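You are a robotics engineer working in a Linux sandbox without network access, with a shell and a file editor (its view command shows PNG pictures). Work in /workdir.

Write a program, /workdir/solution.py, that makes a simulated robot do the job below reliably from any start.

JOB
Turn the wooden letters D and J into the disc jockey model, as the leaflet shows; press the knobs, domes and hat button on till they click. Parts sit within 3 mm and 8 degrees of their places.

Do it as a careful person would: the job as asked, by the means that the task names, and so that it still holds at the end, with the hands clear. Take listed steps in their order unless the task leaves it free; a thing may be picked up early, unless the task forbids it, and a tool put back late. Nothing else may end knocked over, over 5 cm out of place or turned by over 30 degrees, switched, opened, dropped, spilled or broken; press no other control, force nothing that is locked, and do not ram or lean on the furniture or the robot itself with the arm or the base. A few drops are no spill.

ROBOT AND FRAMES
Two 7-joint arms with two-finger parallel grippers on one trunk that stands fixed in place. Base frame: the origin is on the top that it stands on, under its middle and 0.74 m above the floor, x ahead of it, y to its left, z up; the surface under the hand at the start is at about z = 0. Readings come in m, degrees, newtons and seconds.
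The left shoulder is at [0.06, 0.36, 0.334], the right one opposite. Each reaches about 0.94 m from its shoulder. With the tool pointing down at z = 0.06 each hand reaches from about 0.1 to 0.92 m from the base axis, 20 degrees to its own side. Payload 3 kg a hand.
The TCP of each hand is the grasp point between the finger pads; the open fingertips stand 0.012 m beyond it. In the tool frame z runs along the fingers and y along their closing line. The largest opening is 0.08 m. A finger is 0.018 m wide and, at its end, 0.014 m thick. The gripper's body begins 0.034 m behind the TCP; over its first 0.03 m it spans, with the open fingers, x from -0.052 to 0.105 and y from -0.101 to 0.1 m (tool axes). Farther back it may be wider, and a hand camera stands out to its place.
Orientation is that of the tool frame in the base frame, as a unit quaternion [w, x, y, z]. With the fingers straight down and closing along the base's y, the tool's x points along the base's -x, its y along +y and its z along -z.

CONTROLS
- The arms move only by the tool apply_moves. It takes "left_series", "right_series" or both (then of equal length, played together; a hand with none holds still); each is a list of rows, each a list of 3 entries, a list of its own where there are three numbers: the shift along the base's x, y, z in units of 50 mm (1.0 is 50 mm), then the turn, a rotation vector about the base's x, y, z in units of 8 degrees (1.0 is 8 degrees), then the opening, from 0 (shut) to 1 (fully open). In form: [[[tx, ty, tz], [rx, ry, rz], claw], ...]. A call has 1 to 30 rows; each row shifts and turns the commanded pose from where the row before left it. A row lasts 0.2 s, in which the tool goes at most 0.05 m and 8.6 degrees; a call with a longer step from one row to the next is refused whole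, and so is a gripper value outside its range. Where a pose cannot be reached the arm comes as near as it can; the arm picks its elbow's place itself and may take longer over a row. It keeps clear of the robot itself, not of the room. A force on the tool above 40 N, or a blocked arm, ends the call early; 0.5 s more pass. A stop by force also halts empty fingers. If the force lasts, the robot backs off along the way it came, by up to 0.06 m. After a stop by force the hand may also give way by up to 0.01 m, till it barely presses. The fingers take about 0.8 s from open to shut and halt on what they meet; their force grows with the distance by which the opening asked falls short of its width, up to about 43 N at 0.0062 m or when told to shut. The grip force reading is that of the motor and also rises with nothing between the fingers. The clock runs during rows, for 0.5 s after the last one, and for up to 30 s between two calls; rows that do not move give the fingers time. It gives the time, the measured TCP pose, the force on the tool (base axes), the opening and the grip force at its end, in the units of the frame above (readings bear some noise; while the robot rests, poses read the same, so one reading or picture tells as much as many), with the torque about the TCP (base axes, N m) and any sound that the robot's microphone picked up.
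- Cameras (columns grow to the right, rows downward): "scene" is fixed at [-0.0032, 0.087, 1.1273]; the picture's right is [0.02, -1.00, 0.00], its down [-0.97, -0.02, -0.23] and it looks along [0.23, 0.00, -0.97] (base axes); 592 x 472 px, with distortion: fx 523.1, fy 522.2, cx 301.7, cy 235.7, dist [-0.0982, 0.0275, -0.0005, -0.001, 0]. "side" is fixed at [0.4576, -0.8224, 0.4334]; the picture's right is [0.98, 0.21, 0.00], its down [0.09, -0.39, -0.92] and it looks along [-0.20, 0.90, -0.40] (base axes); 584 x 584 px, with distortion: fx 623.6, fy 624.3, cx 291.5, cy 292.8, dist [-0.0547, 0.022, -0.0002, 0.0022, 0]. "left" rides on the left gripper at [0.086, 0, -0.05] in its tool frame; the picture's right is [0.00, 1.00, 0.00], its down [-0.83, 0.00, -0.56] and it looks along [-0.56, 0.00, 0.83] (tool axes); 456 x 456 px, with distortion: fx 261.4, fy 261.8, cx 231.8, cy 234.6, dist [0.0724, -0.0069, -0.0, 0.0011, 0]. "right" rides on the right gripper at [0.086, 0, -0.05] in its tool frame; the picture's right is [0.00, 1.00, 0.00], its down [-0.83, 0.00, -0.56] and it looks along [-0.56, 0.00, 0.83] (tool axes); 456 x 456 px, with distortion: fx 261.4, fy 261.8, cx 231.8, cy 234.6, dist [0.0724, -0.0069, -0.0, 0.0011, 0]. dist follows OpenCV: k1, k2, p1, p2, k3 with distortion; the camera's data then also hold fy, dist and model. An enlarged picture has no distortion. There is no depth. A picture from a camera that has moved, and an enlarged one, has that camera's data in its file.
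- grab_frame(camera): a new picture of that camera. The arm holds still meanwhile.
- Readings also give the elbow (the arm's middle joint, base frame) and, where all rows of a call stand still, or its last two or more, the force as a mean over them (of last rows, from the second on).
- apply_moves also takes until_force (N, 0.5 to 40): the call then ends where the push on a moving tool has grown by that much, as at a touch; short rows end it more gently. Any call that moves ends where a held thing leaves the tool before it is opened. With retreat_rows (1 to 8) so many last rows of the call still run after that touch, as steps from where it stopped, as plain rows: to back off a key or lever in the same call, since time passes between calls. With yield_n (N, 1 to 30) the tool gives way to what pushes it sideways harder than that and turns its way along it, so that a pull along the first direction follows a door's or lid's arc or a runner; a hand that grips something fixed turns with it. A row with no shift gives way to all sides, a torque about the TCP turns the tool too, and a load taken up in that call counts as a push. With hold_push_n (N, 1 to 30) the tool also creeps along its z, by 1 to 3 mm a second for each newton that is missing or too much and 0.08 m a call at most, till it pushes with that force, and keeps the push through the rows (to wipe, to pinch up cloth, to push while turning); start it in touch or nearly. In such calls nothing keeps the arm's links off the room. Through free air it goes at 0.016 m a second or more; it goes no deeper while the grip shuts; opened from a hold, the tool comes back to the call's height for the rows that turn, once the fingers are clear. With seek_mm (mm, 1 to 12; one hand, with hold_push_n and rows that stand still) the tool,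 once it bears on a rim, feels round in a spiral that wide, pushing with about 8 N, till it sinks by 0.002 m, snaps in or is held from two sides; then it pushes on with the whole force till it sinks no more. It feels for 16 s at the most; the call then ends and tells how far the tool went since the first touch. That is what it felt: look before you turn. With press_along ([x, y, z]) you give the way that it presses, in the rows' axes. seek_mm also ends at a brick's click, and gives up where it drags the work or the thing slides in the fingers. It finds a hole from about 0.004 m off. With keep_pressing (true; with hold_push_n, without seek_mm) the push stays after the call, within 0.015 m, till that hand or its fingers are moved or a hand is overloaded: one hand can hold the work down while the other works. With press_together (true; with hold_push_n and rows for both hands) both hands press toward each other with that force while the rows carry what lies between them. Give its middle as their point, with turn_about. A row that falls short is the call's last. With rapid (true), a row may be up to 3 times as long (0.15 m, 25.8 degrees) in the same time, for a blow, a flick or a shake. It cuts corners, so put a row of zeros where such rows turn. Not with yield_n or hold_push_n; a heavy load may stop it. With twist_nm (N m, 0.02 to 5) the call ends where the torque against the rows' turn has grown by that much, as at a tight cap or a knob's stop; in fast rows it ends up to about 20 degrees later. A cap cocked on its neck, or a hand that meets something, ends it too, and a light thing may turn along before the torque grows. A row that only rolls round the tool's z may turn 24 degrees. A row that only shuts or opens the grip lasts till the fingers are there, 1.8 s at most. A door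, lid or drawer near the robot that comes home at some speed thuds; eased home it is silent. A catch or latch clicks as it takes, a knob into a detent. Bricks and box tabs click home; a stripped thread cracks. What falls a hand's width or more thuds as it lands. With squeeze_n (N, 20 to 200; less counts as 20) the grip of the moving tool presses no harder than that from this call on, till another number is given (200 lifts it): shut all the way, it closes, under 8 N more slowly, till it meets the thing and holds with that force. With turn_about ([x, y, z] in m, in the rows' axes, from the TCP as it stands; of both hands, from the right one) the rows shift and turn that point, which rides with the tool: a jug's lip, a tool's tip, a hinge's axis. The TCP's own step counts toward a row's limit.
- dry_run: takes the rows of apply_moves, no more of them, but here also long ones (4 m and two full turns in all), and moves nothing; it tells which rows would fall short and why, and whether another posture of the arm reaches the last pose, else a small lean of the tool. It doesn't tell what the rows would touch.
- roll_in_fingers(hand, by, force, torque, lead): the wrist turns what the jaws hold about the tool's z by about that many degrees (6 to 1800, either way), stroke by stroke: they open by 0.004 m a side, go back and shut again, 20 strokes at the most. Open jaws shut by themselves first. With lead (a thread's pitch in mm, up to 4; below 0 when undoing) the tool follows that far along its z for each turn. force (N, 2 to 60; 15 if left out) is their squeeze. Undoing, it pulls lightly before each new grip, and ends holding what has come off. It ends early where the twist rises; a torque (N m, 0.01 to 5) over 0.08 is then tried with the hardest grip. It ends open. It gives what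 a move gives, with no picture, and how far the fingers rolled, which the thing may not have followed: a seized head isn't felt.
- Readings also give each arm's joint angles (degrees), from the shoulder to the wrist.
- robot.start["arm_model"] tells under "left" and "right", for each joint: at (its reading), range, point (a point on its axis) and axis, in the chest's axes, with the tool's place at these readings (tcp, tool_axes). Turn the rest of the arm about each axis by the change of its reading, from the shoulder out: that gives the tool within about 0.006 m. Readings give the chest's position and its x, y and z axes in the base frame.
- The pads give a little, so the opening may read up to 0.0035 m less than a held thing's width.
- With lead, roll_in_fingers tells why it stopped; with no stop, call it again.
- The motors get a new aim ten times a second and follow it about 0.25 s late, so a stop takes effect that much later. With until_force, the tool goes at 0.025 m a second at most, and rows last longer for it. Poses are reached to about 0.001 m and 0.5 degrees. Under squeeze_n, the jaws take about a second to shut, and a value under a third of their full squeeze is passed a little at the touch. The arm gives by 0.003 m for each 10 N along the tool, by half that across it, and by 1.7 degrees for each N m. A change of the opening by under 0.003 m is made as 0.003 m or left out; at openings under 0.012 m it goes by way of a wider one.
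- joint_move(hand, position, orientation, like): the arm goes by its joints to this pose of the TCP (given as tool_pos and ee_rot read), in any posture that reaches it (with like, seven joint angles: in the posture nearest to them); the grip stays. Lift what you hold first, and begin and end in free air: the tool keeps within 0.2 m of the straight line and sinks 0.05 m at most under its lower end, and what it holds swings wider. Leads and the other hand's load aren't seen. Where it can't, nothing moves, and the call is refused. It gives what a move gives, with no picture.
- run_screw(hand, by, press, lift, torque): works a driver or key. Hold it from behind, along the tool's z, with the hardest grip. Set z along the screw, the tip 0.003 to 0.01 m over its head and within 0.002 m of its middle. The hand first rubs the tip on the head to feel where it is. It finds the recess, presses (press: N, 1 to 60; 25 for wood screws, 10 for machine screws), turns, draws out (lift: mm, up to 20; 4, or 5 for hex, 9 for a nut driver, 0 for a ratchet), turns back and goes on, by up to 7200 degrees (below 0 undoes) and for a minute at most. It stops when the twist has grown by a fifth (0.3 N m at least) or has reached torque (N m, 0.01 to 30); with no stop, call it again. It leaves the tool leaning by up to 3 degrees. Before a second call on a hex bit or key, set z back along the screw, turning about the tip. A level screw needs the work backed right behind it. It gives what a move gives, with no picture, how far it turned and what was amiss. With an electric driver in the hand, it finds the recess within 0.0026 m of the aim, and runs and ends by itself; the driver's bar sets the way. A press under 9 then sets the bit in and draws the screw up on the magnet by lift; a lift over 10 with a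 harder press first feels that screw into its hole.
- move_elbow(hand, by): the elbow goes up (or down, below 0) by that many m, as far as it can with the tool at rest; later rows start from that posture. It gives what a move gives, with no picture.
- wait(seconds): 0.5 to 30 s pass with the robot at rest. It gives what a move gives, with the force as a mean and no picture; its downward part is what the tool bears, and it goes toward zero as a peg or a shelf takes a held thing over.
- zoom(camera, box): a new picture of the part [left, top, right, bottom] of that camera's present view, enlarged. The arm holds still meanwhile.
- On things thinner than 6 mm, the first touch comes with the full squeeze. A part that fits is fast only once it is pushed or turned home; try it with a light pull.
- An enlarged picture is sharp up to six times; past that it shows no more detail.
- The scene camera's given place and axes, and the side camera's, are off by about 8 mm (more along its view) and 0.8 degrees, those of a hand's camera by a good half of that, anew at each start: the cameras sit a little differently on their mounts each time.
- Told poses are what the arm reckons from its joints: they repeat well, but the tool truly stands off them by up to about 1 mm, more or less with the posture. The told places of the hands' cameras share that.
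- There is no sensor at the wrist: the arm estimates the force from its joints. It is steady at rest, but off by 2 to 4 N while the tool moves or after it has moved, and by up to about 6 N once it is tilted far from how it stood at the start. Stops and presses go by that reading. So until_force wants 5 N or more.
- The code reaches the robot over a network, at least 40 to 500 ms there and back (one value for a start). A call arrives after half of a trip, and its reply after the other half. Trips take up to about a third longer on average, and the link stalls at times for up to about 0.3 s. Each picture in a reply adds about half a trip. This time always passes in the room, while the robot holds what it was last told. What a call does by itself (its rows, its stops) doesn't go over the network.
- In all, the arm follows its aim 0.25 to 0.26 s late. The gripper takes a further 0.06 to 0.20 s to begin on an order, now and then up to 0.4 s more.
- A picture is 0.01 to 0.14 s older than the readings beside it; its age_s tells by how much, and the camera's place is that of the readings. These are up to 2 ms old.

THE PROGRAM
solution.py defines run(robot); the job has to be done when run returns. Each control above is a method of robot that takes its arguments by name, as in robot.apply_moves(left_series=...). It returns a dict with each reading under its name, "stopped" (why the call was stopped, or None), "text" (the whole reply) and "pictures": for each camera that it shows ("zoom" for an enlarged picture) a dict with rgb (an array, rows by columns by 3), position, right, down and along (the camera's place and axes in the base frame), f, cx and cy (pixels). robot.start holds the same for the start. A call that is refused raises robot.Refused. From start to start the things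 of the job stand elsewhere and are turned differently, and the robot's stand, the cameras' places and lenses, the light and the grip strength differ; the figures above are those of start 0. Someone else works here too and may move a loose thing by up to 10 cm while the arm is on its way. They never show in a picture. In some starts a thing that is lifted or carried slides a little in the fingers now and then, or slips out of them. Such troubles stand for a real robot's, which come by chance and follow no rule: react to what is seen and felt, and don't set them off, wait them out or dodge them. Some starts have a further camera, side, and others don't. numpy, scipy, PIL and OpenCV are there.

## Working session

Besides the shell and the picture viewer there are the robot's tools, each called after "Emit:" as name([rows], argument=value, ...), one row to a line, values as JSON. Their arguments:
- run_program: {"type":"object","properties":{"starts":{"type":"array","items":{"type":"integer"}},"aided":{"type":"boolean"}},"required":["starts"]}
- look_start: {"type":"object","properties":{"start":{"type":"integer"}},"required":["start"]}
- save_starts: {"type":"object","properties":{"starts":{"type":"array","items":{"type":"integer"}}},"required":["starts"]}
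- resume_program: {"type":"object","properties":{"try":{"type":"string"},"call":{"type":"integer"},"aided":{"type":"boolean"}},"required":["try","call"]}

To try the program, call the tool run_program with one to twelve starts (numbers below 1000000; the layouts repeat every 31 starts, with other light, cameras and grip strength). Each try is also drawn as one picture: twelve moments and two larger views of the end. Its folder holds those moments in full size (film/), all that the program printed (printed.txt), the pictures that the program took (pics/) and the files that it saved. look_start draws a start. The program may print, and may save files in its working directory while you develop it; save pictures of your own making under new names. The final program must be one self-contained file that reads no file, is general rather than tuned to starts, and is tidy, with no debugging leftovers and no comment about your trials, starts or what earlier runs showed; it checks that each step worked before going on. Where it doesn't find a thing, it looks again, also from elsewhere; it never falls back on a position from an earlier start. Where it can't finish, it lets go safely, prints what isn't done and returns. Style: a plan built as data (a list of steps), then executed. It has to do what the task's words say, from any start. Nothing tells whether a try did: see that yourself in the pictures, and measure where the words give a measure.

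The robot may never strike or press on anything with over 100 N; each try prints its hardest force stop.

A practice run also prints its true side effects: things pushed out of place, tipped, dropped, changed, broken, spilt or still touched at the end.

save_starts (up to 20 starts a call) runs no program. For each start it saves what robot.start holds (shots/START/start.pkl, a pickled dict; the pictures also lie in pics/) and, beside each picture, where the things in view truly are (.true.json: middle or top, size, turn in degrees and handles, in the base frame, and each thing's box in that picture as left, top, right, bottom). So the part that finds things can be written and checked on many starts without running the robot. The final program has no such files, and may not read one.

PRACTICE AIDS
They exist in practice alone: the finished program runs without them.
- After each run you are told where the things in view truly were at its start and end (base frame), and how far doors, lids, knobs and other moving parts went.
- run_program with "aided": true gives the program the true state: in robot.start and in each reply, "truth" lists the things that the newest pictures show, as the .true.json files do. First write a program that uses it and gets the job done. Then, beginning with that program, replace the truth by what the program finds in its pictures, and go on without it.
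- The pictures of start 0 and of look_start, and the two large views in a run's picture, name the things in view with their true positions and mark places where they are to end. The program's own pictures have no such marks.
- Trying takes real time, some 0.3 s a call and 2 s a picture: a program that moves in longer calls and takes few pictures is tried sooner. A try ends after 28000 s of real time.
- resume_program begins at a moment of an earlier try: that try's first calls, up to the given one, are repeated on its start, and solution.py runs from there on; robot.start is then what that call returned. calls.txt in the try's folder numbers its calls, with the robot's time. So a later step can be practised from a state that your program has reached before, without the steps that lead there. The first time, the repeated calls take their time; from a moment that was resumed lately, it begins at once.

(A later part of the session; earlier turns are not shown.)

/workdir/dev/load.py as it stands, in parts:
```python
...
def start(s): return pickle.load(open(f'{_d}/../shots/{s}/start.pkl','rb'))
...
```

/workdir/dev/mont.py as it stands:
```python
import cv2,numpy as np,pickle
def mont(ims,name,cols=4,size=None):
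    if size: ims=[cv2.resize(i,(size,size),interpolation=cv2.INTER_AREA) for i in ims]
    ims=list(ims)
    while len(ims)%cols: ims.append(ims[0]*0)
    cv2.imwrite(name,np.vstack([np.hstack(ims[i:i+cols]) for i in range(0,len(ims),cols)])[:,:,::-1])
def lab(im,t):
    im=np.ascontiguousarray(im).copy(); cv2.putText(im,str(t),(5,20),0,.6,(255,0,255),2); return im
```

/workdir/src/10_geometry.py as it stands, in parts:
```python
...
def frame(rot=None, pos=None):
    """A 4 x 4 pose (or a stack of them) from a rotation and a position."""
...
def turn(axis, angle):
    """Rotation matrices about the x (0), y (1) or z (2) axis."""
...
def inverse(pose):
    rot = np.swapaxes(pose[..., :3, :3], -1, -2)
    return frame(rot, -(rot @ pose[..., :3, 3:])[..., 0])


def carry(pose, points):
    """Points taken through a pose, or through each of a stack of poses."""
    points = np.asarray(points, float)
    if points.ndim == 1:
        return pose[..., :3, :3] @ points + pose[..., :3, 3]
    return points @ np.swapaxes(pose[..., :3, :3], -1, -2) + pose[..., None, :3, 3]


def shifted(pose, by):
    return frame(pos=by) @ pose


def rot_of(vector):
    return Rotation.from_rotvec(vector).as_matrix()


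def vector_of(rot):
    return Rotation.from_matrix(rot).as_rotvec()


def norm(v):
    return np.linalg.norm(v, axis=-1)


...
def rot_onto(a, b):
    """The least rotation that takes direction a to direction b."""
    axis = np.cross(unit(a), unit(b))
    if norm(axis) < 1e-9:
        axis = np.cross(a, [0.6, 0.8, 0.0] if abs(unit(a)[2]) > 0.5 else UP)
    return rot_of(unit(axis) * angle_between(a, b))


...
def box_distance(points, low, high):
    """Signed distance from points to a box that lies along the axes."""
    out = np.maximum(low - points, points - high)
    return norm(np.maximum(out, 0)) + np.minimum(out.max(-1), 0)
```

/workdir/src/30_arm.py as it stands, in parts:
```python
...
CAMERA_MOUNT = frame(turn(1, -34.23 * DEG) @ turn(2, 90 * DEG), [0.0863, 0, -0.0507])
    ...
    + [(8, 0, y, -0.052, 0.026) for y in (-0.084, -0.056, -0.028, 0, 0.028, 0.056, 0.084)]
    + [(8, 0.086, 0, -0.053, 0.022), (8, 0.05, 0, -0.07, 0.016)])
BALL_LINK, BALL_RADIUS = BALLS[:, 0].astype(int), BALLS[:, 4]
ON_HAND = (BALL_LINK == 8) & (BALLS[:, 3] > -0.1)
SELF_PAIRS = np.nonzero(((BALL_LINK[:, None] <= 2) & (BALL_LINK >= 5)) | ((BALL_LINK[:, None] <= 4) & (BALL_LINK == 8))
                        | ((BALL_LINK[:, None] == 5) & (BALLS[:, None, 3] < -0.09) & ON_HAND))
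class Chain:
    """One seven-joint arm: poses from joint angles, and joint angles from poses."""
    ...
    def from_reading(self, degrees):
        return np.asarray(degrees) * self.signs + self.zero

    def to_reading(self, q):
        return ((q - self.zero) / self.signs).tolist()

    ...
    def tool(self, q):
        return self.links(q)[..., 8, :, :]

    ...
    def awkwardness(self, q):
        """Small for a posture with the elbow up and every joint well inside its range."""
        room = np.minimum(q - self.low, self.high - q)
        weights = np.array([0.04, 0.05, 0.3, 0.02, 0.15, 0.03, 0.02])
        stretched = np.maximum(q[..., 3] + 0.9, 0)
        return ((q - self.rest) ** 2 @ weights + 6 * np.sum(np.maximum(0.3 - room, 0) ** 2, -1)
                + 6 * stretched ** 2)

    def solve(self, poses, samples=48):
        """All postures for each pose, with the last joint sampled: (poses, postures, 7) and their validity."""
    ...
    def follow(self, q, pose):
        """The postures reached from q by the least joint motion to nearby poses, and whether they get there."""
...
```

View /workdir/tmp/a.png

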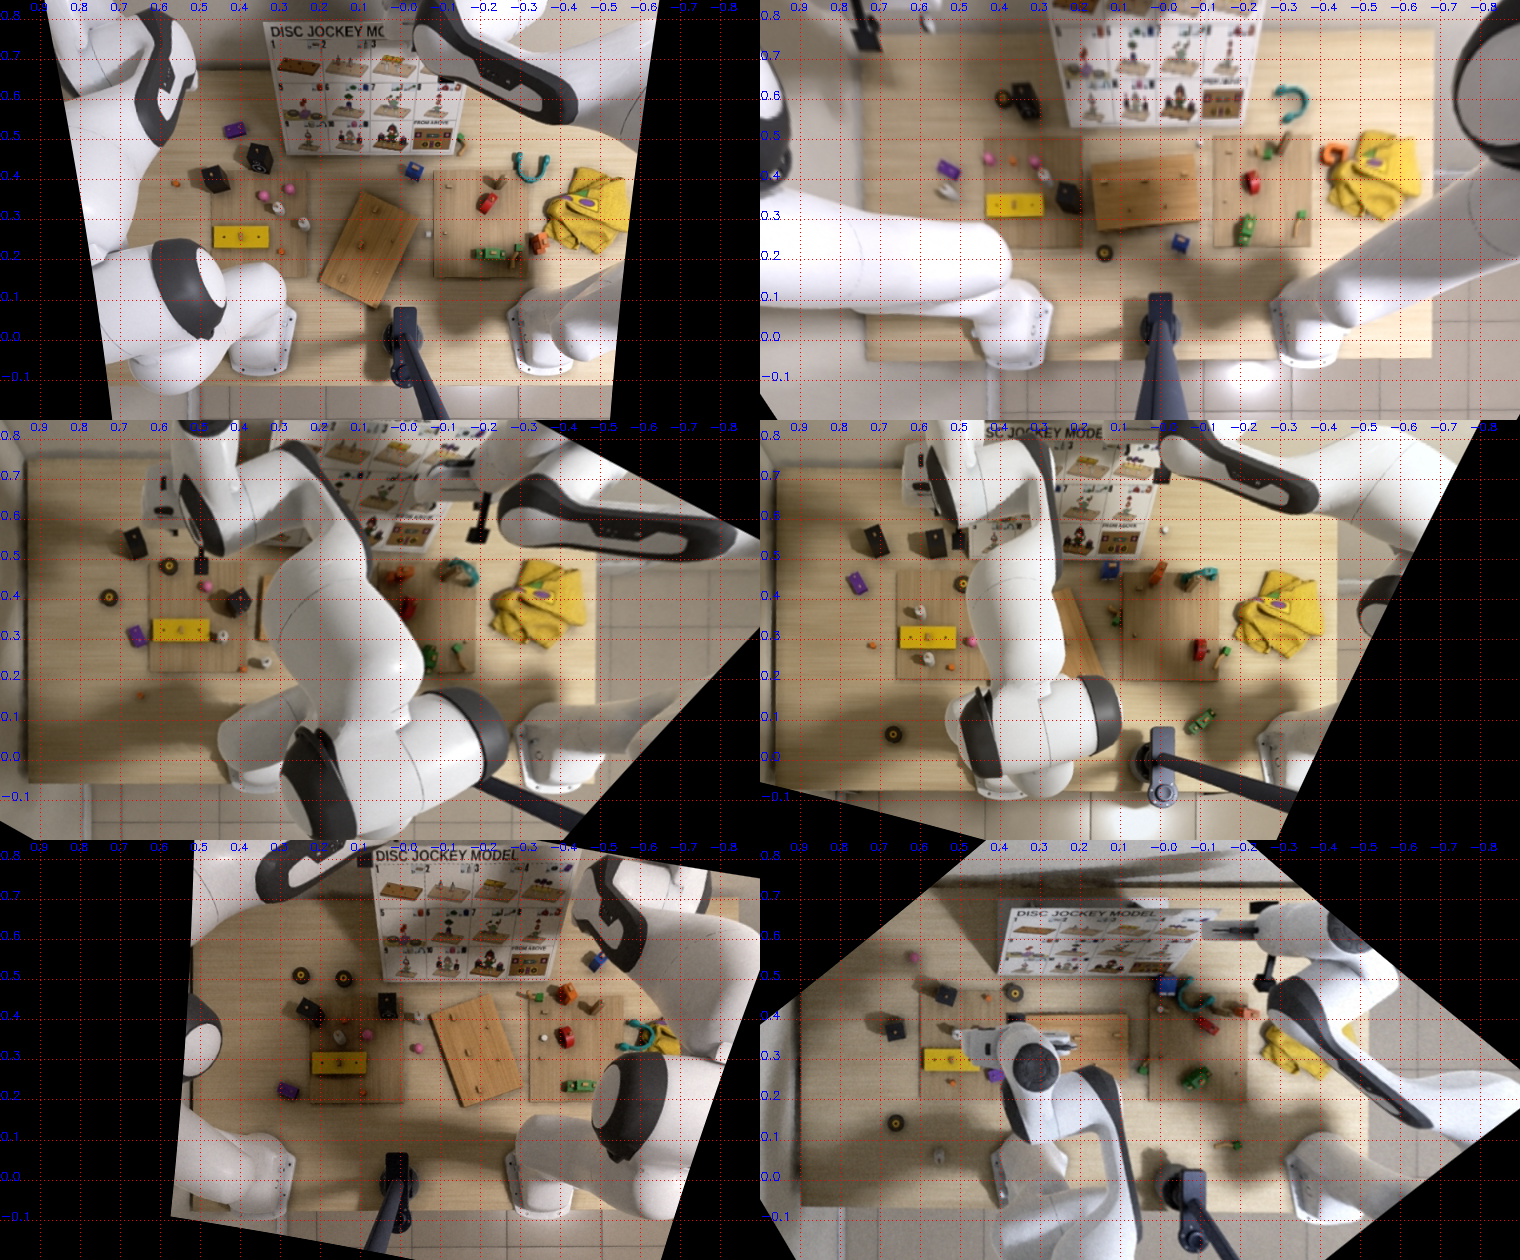

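```bash
cd /workdir; python3 - <<'E'
s=open('src/30_arm.py').read()
s=s.replace("[(8, 0.086, 0, -0.053, 0.022), (8, 0.05, 0, -0.07, 0.016)])","[(8, 0.093, 0, -0.06, 0.022), (8, 0.05, 0, -0.078, 0.018)])")
open('src/30_arm.py','w').write(s)
E
cat > src/35_space.py <<'E'

# ----------------------------------------------------------------------------
# Free space and routes through it
# ----------------------------------------------------------------------------

MAX_OPENING = 0.08
# Boxes (low, high) in the tool frame; those of a finger count y from its pad outward.
HAND_BOXES = np.array([
    [(-0.02, -0.104, -0.055), (0.02, 0.104, -0.0335)], [(-0.032, -0.104, -0.105), (0.032, 0.104, -0.055)],
    [(0.074, -0.014, -0.08), (0.113, 0.014, -0.04)], [(0.03, -0.007, -0.095), (0.08, 0.007, -0.055)]])
FINGER_BOXES = np.array([
    [(-0.009, 0, -0.006), (0.009, 0.0145, 0.012)], [(-0.0098, 0, -0.02), (0.0098, 0.0215, -0.006)],
    [(-0.0105, 0, -0.034), (0.0105, 0.0265, -0.02)]])
CORNERS = np.array(list(itertools.product((0, 1), repeat=3)))


def box_corners(boxes):
    return (boxes[:, :1] + CORNERS * (boxes[:, 1:] - boxes[:, :1])).reshape(-1, 3)


def box_cloud(low, high, step):
    """Points all over the faces of a box."""
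    axes = [np.linspace(a, b, max(2, int((b - a) / step) + 2)) for a, b in zip(low, high)]
    points = np.stack(np.meshgrid(*axes, indexing='ij'), -1).reshape(-1, 3)
    return points[np.any((points == low) | (points == high), 1)]


def post_cloud(foot, top, radius):
    """Points round a nearly upright cylinder."""
    rings = np.linspace(foot, top, int(norm(np.subtract(top, foot)) / 0.012) + 2)
    return (rings[:, None] + turn(2, np.arange(24) * 15 * DEG) @ [radius, 0, 0]).reshape(-1, 3)


def finger_balls(opening):
    return np.array([(0, s * (opening / 2 + y), z, r) for s in (1, -1)
                     for y, z, r in ((0.007, 0.003, 0.013), (0.013, -0.02, 0.016))])


TRUNK = np.vstack([post_cloud((0, 0, 0), (0, 0, 0.08), 0.05), post_cloud((0, 0, 0.1), (-0.2, 0, 0.9), 0.024),
                   box_cloud((-0.1, -0.03, 0.08), (0.075, 0.03, 0.108), 0.01)])


def hand_distances(points, opening):
    """For points in the tool frame: the least distance to the fingers, and to the rest of the hand."""
    folded = points.copy()
    folded[..., 1] = np.abs(folded[..., 1]) - np.asarray(opening, points.dtype)[..., None] / 2
    return tuple(np.min([box_distance(p, low, high).min(-1) for low, high in boxes.astype(points.dtype)], 0)
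                 for p, boxes in ((folded, FINGER_BOXES), (points, HAND_BOXES)))


class Space:
    """What one arm has to keep clear of: points on surfaces, the table, two walls and the other arm."""

    def __init__(self, points, corner, other_balls):
        self.points = np.vstack([points, TRUNK])
        self.tree = cKDTree(self.points)
        self.corner = np.asarray(corner)
        self.other_balls = other_balls

    def bounds_gap(self, points):
        return np.minimum(points[..., 2], (self.corner - points[..., :2]).min(-1))

    def ball_gaps(self, centres, radii, hand_ignores_other=False):
        """Per posture, the least gap between its balls and the surroundings (exact up to a few centimetres)."""
        near = np.minimum(self.tree.query(centres, distance_upper_bound=0.11)[0], self.bounds_gap(centres))
        if not hand_ignores_other:
            other = self.other_balls
            square = (centres ** 2).sum(-1)[..., None] + (other[:, :3] ** 2).sum(-1) - 2 * centres @ other[:, :3].T
            near = np.minimum(near, (np.sqrt(np.maximum(square, 0)) - other[:, 3]).min(-1) - 0.01)
        return (near - radii).min(-1)

    def arm_gaps(self, chain, q, extra=None):
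        """Gaps of the arm to the room and to itself; extra balls on the tool bring the hand into the count."""
        links = chain.links(q)
        centres = chain.balls(links)
        i, j = SELF_PAIRS
        own = (norm(centres[:, i] - centres[:, j]) - BALL_RADIUS[i] - BALL_RADIUS[j]).min(-1)
        moving = (BALL_LINK > 1) & (~ON_HAND | (extra is not None))
        balls, radii = centres[:, moving], BALL_RADIUS[moving]
        if extra is not None:
            riding = carry(links[:, 8], extra[:, :3])
            lower = BALL_LINK <= 4
            reach = norm(riding[:, :, None] - centres[:, None, lower]) - extra[:, 3:] - BALL_RADIUS[lower]
            own = np.minimum(own, reach.min((1, 2)))
            balls, radii = np.concatenate([balls, riding], 1), np.concatenate([radii, extra[:, 3]])
        return self.ball_gaps(balls, radii), own

    def hand_gaps(self, poses, opening):
        """Per tool pose, the gaps of the fingers and of the hand's body to the surroundings."""
        opening = np.broadcast_to(opening, len(poses))
        tips = np.repeat(box_corners(FINGER_BOXES)[None], len(poses), 0)
        tips[..., 1] += opening[:, None] / 2
        tips = np.concatenate([tips, tips * [1, -1, 1]], 1)
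        gaps = np.array([self.bounds_gap(carry(poses, p)).min(-1) for p in (tips, box_corners(HAND_BOXES))])
        for i, pose in enumerate(poses):
            local = (self.points[self.tree.query_ball_point(carry(pose, [0, 0, -0.045]), 0.135)]
                     - pose[:3, 3]) @ pose[:3, :3]
            local = local[(local[:, 2] < 0.025) & (local[:, 0] > -0.05)
                          & ((local[:, 0] < 0.025) | (local[:, 2] < -0.015))]
            if len(local):
                gaps[:, i] = np.minimum(gaps[:, i], hand_distances(local, opening[i]))
        return gaps


def travel_of(a, b):
    """Roughly how far, in metres, the arm's far end sweeps between two postures."""
    return np.abs(a - b) @ [0.6, 0.6, 0.45, 0.45, 0.25, 0.25, 0.12]


def find_route(chain, space, start, goal, extra, rng):
    """Postures to pass from start to goal, straight in the joints from each to the next, or None."""
    ends = np.array([start, goal])
    end_places = chain.tool(ends)[:, :3, 3]
    end_gaps, end_own = space.arm_gaps(chain, ends, extra)
    end_gaps, least_own = np.minimum(end_gaps, 0.012) - 0.003, min(0.015, end_own.min() - 0.002)

    def free_share(a, b):
        q = np.linspace(a, b, int(travel_of(a, b) / 0.035) + 3)
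        places = chain.tool(q)[:, :3, 3]
        need = np.minimum(0.03, (end_gaps + 0.15 * norm(places[:, None] - end_places)).min(1))
        room, own = space.arm_gaps(chain, q, extra)
        blocked = np.nonzero((room < need) | (own < least_own))[0]
        return 1.0 if not len(blocked) else max(0, blocked[0] - 1) / len(q)

    def free(a, b):
        return free_share(a, b) == 1

    def raised():
        for height in (0.05, 0.1, 0.17, 0.25):
            lifted, fine = chain.follow(ends, shifted(chain.tool(ends), height * UP))
            middle = ends.mean(0, keepdims=True)
            middle, middle_fine = chain.follow(middle, shifted(chain.tool(middle), height * UP))
            for vias, usable in ((middle, middle_fine[0]), (lifted[:1], fine[0]), (lifted[1:], fine[1]),
                                 (lifted, fine.all())):
                path = [start, *vias, goal]
                if usable and all(free(a, b) for a, b in zip(path, path[1:])):
                    return path

    def grown():
        trees = [[[start]], [[goal]]]
        for attempt in range(400):
            aim = ends[0] + rng.random() * (ends[1] - ends[0]) if attempt % 3 else chain.rest
            aim = np.clip(aim + rng.normal(0, 0.3 + attempt / 300, 7), chain.low + 0.05, chain.high - 0.05)
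            tips = {}
            for side in (attempt % 2, 1 - attempt % 2):
                branch = min(trees[side], key=lambda b: travel_of(b[-1], aim))
                share = free_share(branch[-1], aim)
                if share == 0:
                    break
                aim = branch[-1] + share * (aim - branch[-1])
                tips[side] = branch + [aim]
                trees[side].append(tips[side])
                if len(tips) == 2 and share == 1:
                    return tips[0] + tips[1][-2::-1]

    path = [start, goal] if free(start, goal) else raised() or grown()
    if path is None:
        return None
    short, i = [start], 0
    while i < len(path) - 1:
        i = next((j for j in range(len(path) - 1, i + 1, -1) if free(path[i], path[j])), i + 1)
        short.append(path[i])
    return [q for a, b in zip(short, short[1:]) for q in gentle_legs(chain, a, b)]


def gentle_legs(chain, a, b):
    """Splits a joint move until the tool neither swings wide of the straight line nor dips."""
    places = chain.tool(np.linspace(a, b, 11))[:, :3, 3]
    if (norm(places - np.linspace(places[0], places[-1], 11)).max() < 0.12
            and places[:, 2].min() > min(places[0, 2], places[-1, 2]) - 0.03):
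        return [b]
    return gentle_legs(chain, a, (a + b) / 2) + gentle_legs(chain, (a + b) / 2, b)

E
cat > dev/x2.py <<'E'
import time,pickle
class Ex:
    def __init__(s,robot,off=(0,0)):
        s.r=robot; s.last=robot.start; s.log=[]; s.rng=np.random.default_rng(0); s.t0=time.time()
        s.ch={h:Chain(h,pickle.load(open('/workdir/shots/0/start.pkl','rb')) if 'arm_model' not in robot.start else robot.start) for h in('left','right')}
        s.claw={'left':1,'right':1}; s.extra={'left':[],'right':[]}
        o=np.array([*off,0.]); s.corner=np.array([.675,.775])+off
        face=np.stack(np.meshgrid(np.linspace(0,1,30),np.linspace(-.14,.29,40)),-1).reshape(-1,2)
        s.pts=np.vstack([np.c_[.46+face[:,0]*.16,face[:,1],face[:,0]*.26]+o, box_cloud((.22,-.6,0),(.43,-.37,.055),.02)+o,box_cloud((.39,-.27,0),(.41,-.25,.085),.01)+o]+
          [box_cloud(np.r_[np.array(t['centre'][:2])-max(t['size'][:2])*.5,0],np.r_[np.array(t['centre'][:2])+max(t['size'][:2])*.5,t['foot_top_z'][1]],.015) for t in robot.start.get('truth',{'things':[]})['things']])
        s.cmd={h:s.pose(h) for h in s.ch}
    def q(s,h): return s.ch[h].from_reading(s.last[h+'_joint angles'])
    def pose(s,h):
        q=s.last[h+'_ee_rot']; return frame(Rotation.from_quat([q[1],q[2],q[3],q[0]]).as_matrix(),s.last[h+'_tool_pos'])
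    def space(s,h):
        o='left' if h=='right' else 'right'; c=s.ch[o]
        return Space(s.pts,s.corner,np.c_[c.balls(c.links(s.q(o))),BALL_RADIUS])
    def balls(s,h): return np.vstack([finger_balls(s.claw[h]*.08)]+s.extra[h])
    def goto(s,h,poses,pref=None,need=.012):
        c=s.ch[h];sp=s.space(h);poses=np.array(poses).reshape(-1,4,4);Q,ok=c.solve(poses);i,j=np.nonzero(ok);Q=Q[i,j]
        cost=c.awkwardness(Q)+.3*travel_of(Q,s.q(h))+(0 if pref is None else np.asarray(pref)[i]);o=np.argsort(cost)[:1500]
        a,b=sp.arm_gaps(c,Q[o],s.balls(h));o=o[(a>need)&(b>.015)]
        for k in o[:3]:
            t=time.time();path=find_route(c,sp,s.q(h),Q[k],s.balls(h),s.rng);tp=time.time()-t
            if path is None: continue
            try:
              for q in path:
                T=c.tool(q);x=Rotation.from_matrix(T[:3,:3]).as_quat();t=s.last['time'];q0=s.q(h)
                s.last=s.r.joint_move(hand=h,position=T[:3,3].tolist(),orientation=[x[3],*x[:3]],like=c.to_reading(q));s.cmd[h]=T
                s.jm=(h,'plan%.1f'%tp,'dt%.1f'%(s.last['time']-t),'dq%.0f'%(abs(q-q0).max()/DEG),'qerr%.1f'%(abs(s.q(h)-q).max()/DEG),((s.pose(h)[:3,3]-T[:3,3])/MM).round(1),s.last['stopped'])
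                print(*s.jm)
            except s.r.Refused as e: print('REFUSED',e);continue
            return True
        print('NO WAY',h);return False
    def line(s,h,T,step=.02,claw=None,still=0,**kw):
        if claw is not None: s.claw[h]=claw
        d=T[:3,3]-s.cmd[h][:3,3];w=vector_of(T[:3,:3]@s.cmd[h][:3,:3].T)
        n=int(min(30-still,max(1,np.ceil(norm(d)/step),np.ceil(norm(w)/DEG/8))))
        s.last=s.r.apply_moves(**{h+'_series':[[(d/n/.05).tolist(),(w/DEG/n/8).tolist(),s.claw[h]]]*n+[[[0,0,0],[0,0,0],s.claw[h]]]*still},**kw)
        s.cmd[h]=T
        if s.last['stopped']: print('STOP',s.last['stopped']); s.cmd[h]=s.pose(h)
        return s.last
    def grip(s,h,c,**kw): return s.line(h,s.cmd[h],claw=c,**kw)
    def keep(s,tag,cam,pic):
        s.log.append(dict(tag=tag,cam=cam,pic=pic,state={k:v for k,v in s.last.items() if k not in('pictures','arm_model')})); return pic
    def grab(s,cam,tag=''): return s.keep(tag,cam,s.r.grab_frame(camera=cam)['pictures'][cam])
    def zoom(s,h,p,rad,tag=''):
        x=carry(inverse(s.pose(h)@CAMERA_MOUNT),p); u=x[:2]/x[2]; u=u*(1+.0724*(u@u))*261.5+[231.8,234.6]
        r=min(227,max(38,rad/x[2]*261.5)); u=np.clip(u,r,456-r)
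        return s.keep(tag,h,s.r.zoom(camera=h,box=[float(u[0]-r),float(u[1]-r),float(u[0]+r),float(u[1]+r)])['pictures']['zoom'])
    def view(s,h,p,az,el,dist):
        d=-(turn(2,az*DEG)@turn(1,-el*DEG))[:,0];P=[];C=[]
        for ang in (5,20,35,48):
          for roll in range(0,360,30):
            for dd in (0,.04,.08):
              ray=np.array([-np.sin(ang*DEG),0,np.cos(ang*DEG)]);R=rot_of(d*roll*DEG)@rot_onto(ray,d)
              P.append(frame(R,p-d*(dist+dd)-R@CAMERA_MOUNT[:3,3]));C.append(dd*15+(1+R[2,2]))
        return s.goto(h,P,C)
    def park(s,h): return s.goto(h,[frame(turn(2,a*DEG)@np.diag([-1.,1,-1]),[.35,.45 if h=='left' else -.45,.45]) for a in range(-90,91,30)])
    def save(s,name='log.pkl'):
        pickle.dump(s.log,open(name,'wb')); print('real',time.time()-s.t0)
E
cat > dev/e2.py <<'E'
def run(robot):
    print(robot.start['truth'].keys() if isinstance(robot.start['truth'],dict) else robot.start['truth'][0])
    if not isinstance(robot.start['truth'],dict): robot.start['truth']={'things':robot.start['truth']}
    x=Ex(robot)
    T={}
    for t in robot.start['truth']['things']: T.setdefault(t['name'],t)
    x.park('right')
    T['dome']=dict(centre=[.375,.28,.017],size=[.024]*3,yaw=0); T['button']=dict(centre=[.265,-.067,.008],size=[.02]*3,yaw=0)
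    for h,names in (('left',['toy speaker','desk leg','toy record','desk top','mixer block','mixer knob','dome','model stage']),
                    ('right',['trouser block','shirt block','reaching arm','raised arm','j-shaped head','d-shaped hat','toy headphones','button','model stage'])):
        for cl in (1,.5,0.1):
            x.grip(h,cl); x.grab(h,'finger'); P=x.pose(h)
            for sg in (1,-1): x.zoom(h,P[:3,3]+P[:3,1]*sg*(.04*cl+.007),.02,'fz')
        for n in names:
            t=T[n];p=np.array(t['centre']);r=norm(np.array(t['size']))*.55+.004
            for az,el in ((0,30),(90,30),(45,85),(180,30),(270,30),(225,55)):
                if n in('dome','mixer knob','button','desk leg','toy record') and az in(90,270): continue
                if x.view(h,p,az+t['yaw'],el,max(.16,r*1.8)):
                    x.last=robot.wait(seconds=.5)
                    x.zoom(h,p,r,n)
                    if n=='model stage': x.grab(h,'wide')
        x.park(h)
    x.save()
E
cat src/10* src/30* src/35* dev/x2.py dev/e2.py > solution.py
```

```text
(no output)
```

Emit:
run_program(starts=[0], aided=true)

```text
start 0: the program ran to its end; ended at 712 s after 385 calls; force stops 0; side effects: none; picture: runs/006_start0/film.png
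truly, at the start (base frame, m): model stage middle [0.222, 0.081, 0.015], turned -26.0 degrees; toy speaker middle [0.39, 0.457, 0.041], turned 105.0 degrees; desk leg middle [0.283, 0.243, 0.037], turned 120.0 degrees; toy speaker middle [0.442, 0.349, 0.039], turned -103.0 degrees; desk leg middle [0.321, 0.306, 0.037], turned 165.0 degrees; toy record middle [0.164, 0.524, 0.005], turned -62.0 degrees; desk top middle [0.255, 0.402, 0.015], turned -90.0 degrees; mixer block middle [0.524, 0.418, 0.011], turned 15.0 degrees; trouser block middle [0.413, -0.03, 0.028], turned 65.0 degrees; shirt block middle [0.208, -0.218, 0.03], turned 88.0 degrees; reaching arm middle [0.205, -0.285, 0.012], turned -90.0 degrees; raised arm middle [0.485, -0.145, 0.008], turned -124.0 degrees; j-shaped head middle [0.233, -0.34, 0.031], turned 13.0 degrees; d-shaped hat middle [0.338, -0.216, 0.031], turned 145.0 degrees; toy headphones middle [0.427, -0.324, 0.013], turned -97.0 degrees; mixer knob middle [0.218, 0.301, 0.014], turned -38.0 degrees
truly, at the end (base frame, m): model stage middle [0.222, 0.081, 0.015], turned -26.0 degrees; toy speaker middle [0.39, 0.457, 0.041], turned 105.0 degrees; desk leg middle [0.283, 0.243, 0.037], turned 120.0 degrees; toy speaker middle [0.442, 0.349, 0.039], turned -103.0 degrees; desk leg middle [0.321, 0.306, 0.037], turned 165.0 degrees; toy record middle [0.164, 0.524, 0.005], turned -62.0 degrees; desk top middle [0.255, 0.402, 0.015], turned -90.0 degrees; mixer block middle [0.524, 0.418, 0.011], turned 15.0 degrees; trouser block middle [0.413, -0.03, 0.028], turned 65.0 degrees; shirt block middle [0.208, -0.218, 0.03], turned 88.0 degrees; reaching arm middle [0.205, -0.285, 0.012], turned -90.0 degrees; raised arm middle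 [0.485, -0.145, 0.008], turned -124.0 degrees; j-shaped head middle [0.233, -0.34, 0.031], turned 13.0 degrees; d-shaped hat middle [0.338, -0.216, 0.031], turned 145.0 degrees; toy headphones middle [0.427, -0.324, 0.013], turned -97.0 degrees; mixer knob middle [0.218, 0.301, 0.014], turned -38.0 degrees
 None
right plan0.3 dt2.8 dq31 qerr6.0 [ 0.2 -0.5  0.1] None
right plan0.3 dt2.6 dq65 qerr2.7 [-0.4 -0.   0.1] None
right plan0.3 dt2.6 dq67 qerr4.7 [-0.1  0.1  0.1] None
right plan0.0 dt4.2 dq108 qerr1.1 [-0.6 -0.1  0.4] None
right plan0.0 dt3.4 dq67 qerr5.4 [-0.2  0.4  0. ] None
right plan0.0 dt3.5 dq74 qerr2.3 [-0.4 -0.2  0.3] None
right plan0.0 dt2.5 dq21 qerr4.7 [-0.3 -0.3  0. ] None
right plan0.0 dt2.3 dq21 qerr0.7 [-0.   0.6  0.5] None
right plan0.0 dt3.4 dq35 qerr4.9 [ 0.4 -0.1  0. ] None
right plan0.0 dt1.9 dq39 qerr0.9 [-0.1  0.2 -0.4] None
right plan0.0 dt5.5 dq160 qerr1.3 [ 0.3 -0.2 -0.1] None
right plan0.0 dt4.5 dq114 qerr2.1 [-0.1 -0.5  0.2] None
right plan0.1 dt3.8 dq82 qerr2.7 [-0.4 -0.5  0.5] None
right plan0.1 dt3.0 dq82 qerr5.3 [-0.3 -0.2 -0.1] None
right plan0.1 dt2.0 dq26 qerr1.9 [-0.2 -0.2  0.2] None
right plan0.0 dt2.7 dq43 qerr14.0 [ 0.1 -0.5 -0.6] None
right plan0.0 dt4.3 dq138 qerr6.0 [-0.5 -0.6 -0.4] None
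right plan0.0 dt2.4 dq23 qerr1.4 [-0.5 -0.2 -0. ] None
right plan0.0 dt5.4 dq187 qerr1.1 [0.2 0.1 0.1] None
right plan0.0 dt5.4 dq154 qerr1.4 [0.4 0.3 0.2] None
right plan0.0 dt4.0 dq94 qerr1.2 [0.3 0.1 0.5] None
right plan0.0 dt3.8 dq87 qerr0.8 [-0.1 -0.3  0. ] None
right plan0.0 dt4.8 dq134 qerr1.7 [ 0.1 -0.1 -0. ] None
right plan0.0 dt3.7 dq67 qerr2.8 [-0.1  0.2 -0.2] None
right plan0.0 dt5.7 dq146 qerr2.2 [-0.5 -0.1 -0.3] None
right plan1.8 dt5.6 dq25 qerr1.8 [ 0.5 -0.  -0.5] None
right plan1.8 dt1.9 dq25 qerr0.2 [ 0.2 -0.9 -0.2] None
right plan1.8 dt2.8 dq43 qerr1.5 [ 0.7  0.3 -0.1] None
right plan1.8 dt2.3 dq42 qerr9.6 [0.6 0.2 0.1] None
right plan1.8 dt3.2 dq61 qerr2.0 [-0.1 -0.7  0.2] None
right plan1.8 dt2.6 dq67 qerr5.2 [-0.1 -0.3  0.2] None
right plan1.8 dt3.0 dq85 qerr4.3 [ 0.5 -0.  -0. ] None
right plan1.3 dt5.2 dq61 qerr4.0 [-0.3 -0.3  0.4] None
right plan1.3 dt2.1 dq36 qerr5.0 [ 0.2 -0.3  1.8] None
right plan1.3 dt2.8 dq36 qerr2.4 [-1.4  0.4  0.2] None
right plan1.3 dt3.0 dq38 qerr2.0 [ 0.2 -0.2 -0.1] None
right plan1.3 dt2.2 dq39 qerr1.3 [ 0.8 -0.1 -0.4] None
right plan1.3 dt3.4 dq80 qerr1.1 [-0.  -0.3  0.3] None
right plan1.3 dt4.2 dq112 qerr0.5 [-0.4 -0.7  0.3] None
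right plan1.3 dt1.2 dq8 qerr3.6 [-0.2 -0.7  0.2] None
right plan0.0 dt2.6 dq13 qerr3.9 [-0.4 -0.4  0.3] None
right plan0.0 dt2.5 dq59 qerr1.1 [ 0.  -0.5  0.1] None
right plan0.0 dt1.3 dq9 qerr1.7 [-0.1 -0.1 -0.1] None
right plan0.0 dt4.0 dq42 qerr0.4 [ 0.3 -0.1  0.2] None
right plan0.0 dt2.3 dq42 qerr0.6 [-0.2  0.1 -0.1] None
real 676.2547800540924
```

```bash
cd /workdir/dev; grep -E "NO WAY|REFUSED|STOP" ../runs/006_start0/printed.txt; awk '{print $5}' ../runs/006_start0/printed.txt | sed 's/qerr//' | sort -n | tail -12 | tr '\n' ' '; python3 - <<'E'
from load import *
L=pickle.load(open('../runs/006_start0/log.pkl','rb'))
import collections
print(collections.Counter(l['tag'] for l in L))
def show(names,f,cols=6,size=330):
    mont([lab(l['pic']['rgb'],i) for n in names for i,l in enumerate(L) if l['tag']==n],f,cols,size)
show(['trouser block','shirt block','reaching arm','raised arm'],'../tmp/a.png')
show(['j-shaped head','d-shaped hat','toy headphones','button'],'../tmp/b.png')
show(['toy speaker','desk top','mixer block','desk leg','toy record','mixer knob','dome'],'../tmp/c.png',7,285)
E
```

```text
REFUSED it found no way there; nothing moved
REFUSED it found no way there; nothing moved
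REFUSED it found no way there; nothing moved
NO WAY left
NO WAY left
NO WAY left
NO WAY left
NO WAY left
NO WAY left
NO WAY left
REFUSED it found no way there; nothing moved
REFUSED it found no way there; nothing moved
REFUSED it found no way there; nothing moved
REFUSED it found no way there; nothing moved
NO WAY right
REFUSED it found no way there; nothing moved
REFUSED it found no way there; nothing moved
REFUSED it found no way there; nothing moved
NO WAY right
NO WAY right
NO WAY right
7.1 7.3 9.3 9.6 10.3 11.0 11.4 11.6 12.5 14.0 17.8 151.7 Counter({'fz': 12, 'model stage': 12, 'wide': 12, 'finger': 6, 'toy speaker': 6, 'shirt block': 6, 'd-shaped hat': 6, 'toy headphones': 6, 'desk top': 5, 'trouser block': 5, 'reaching arm': 5, 'raised arm': 5, 'j-shaped head': 5, 'desk leg': 4, 'mixer block': 4, 'button': 4, 'toy record': 3, 'dome': 3, 'mixer knob': 2})
```

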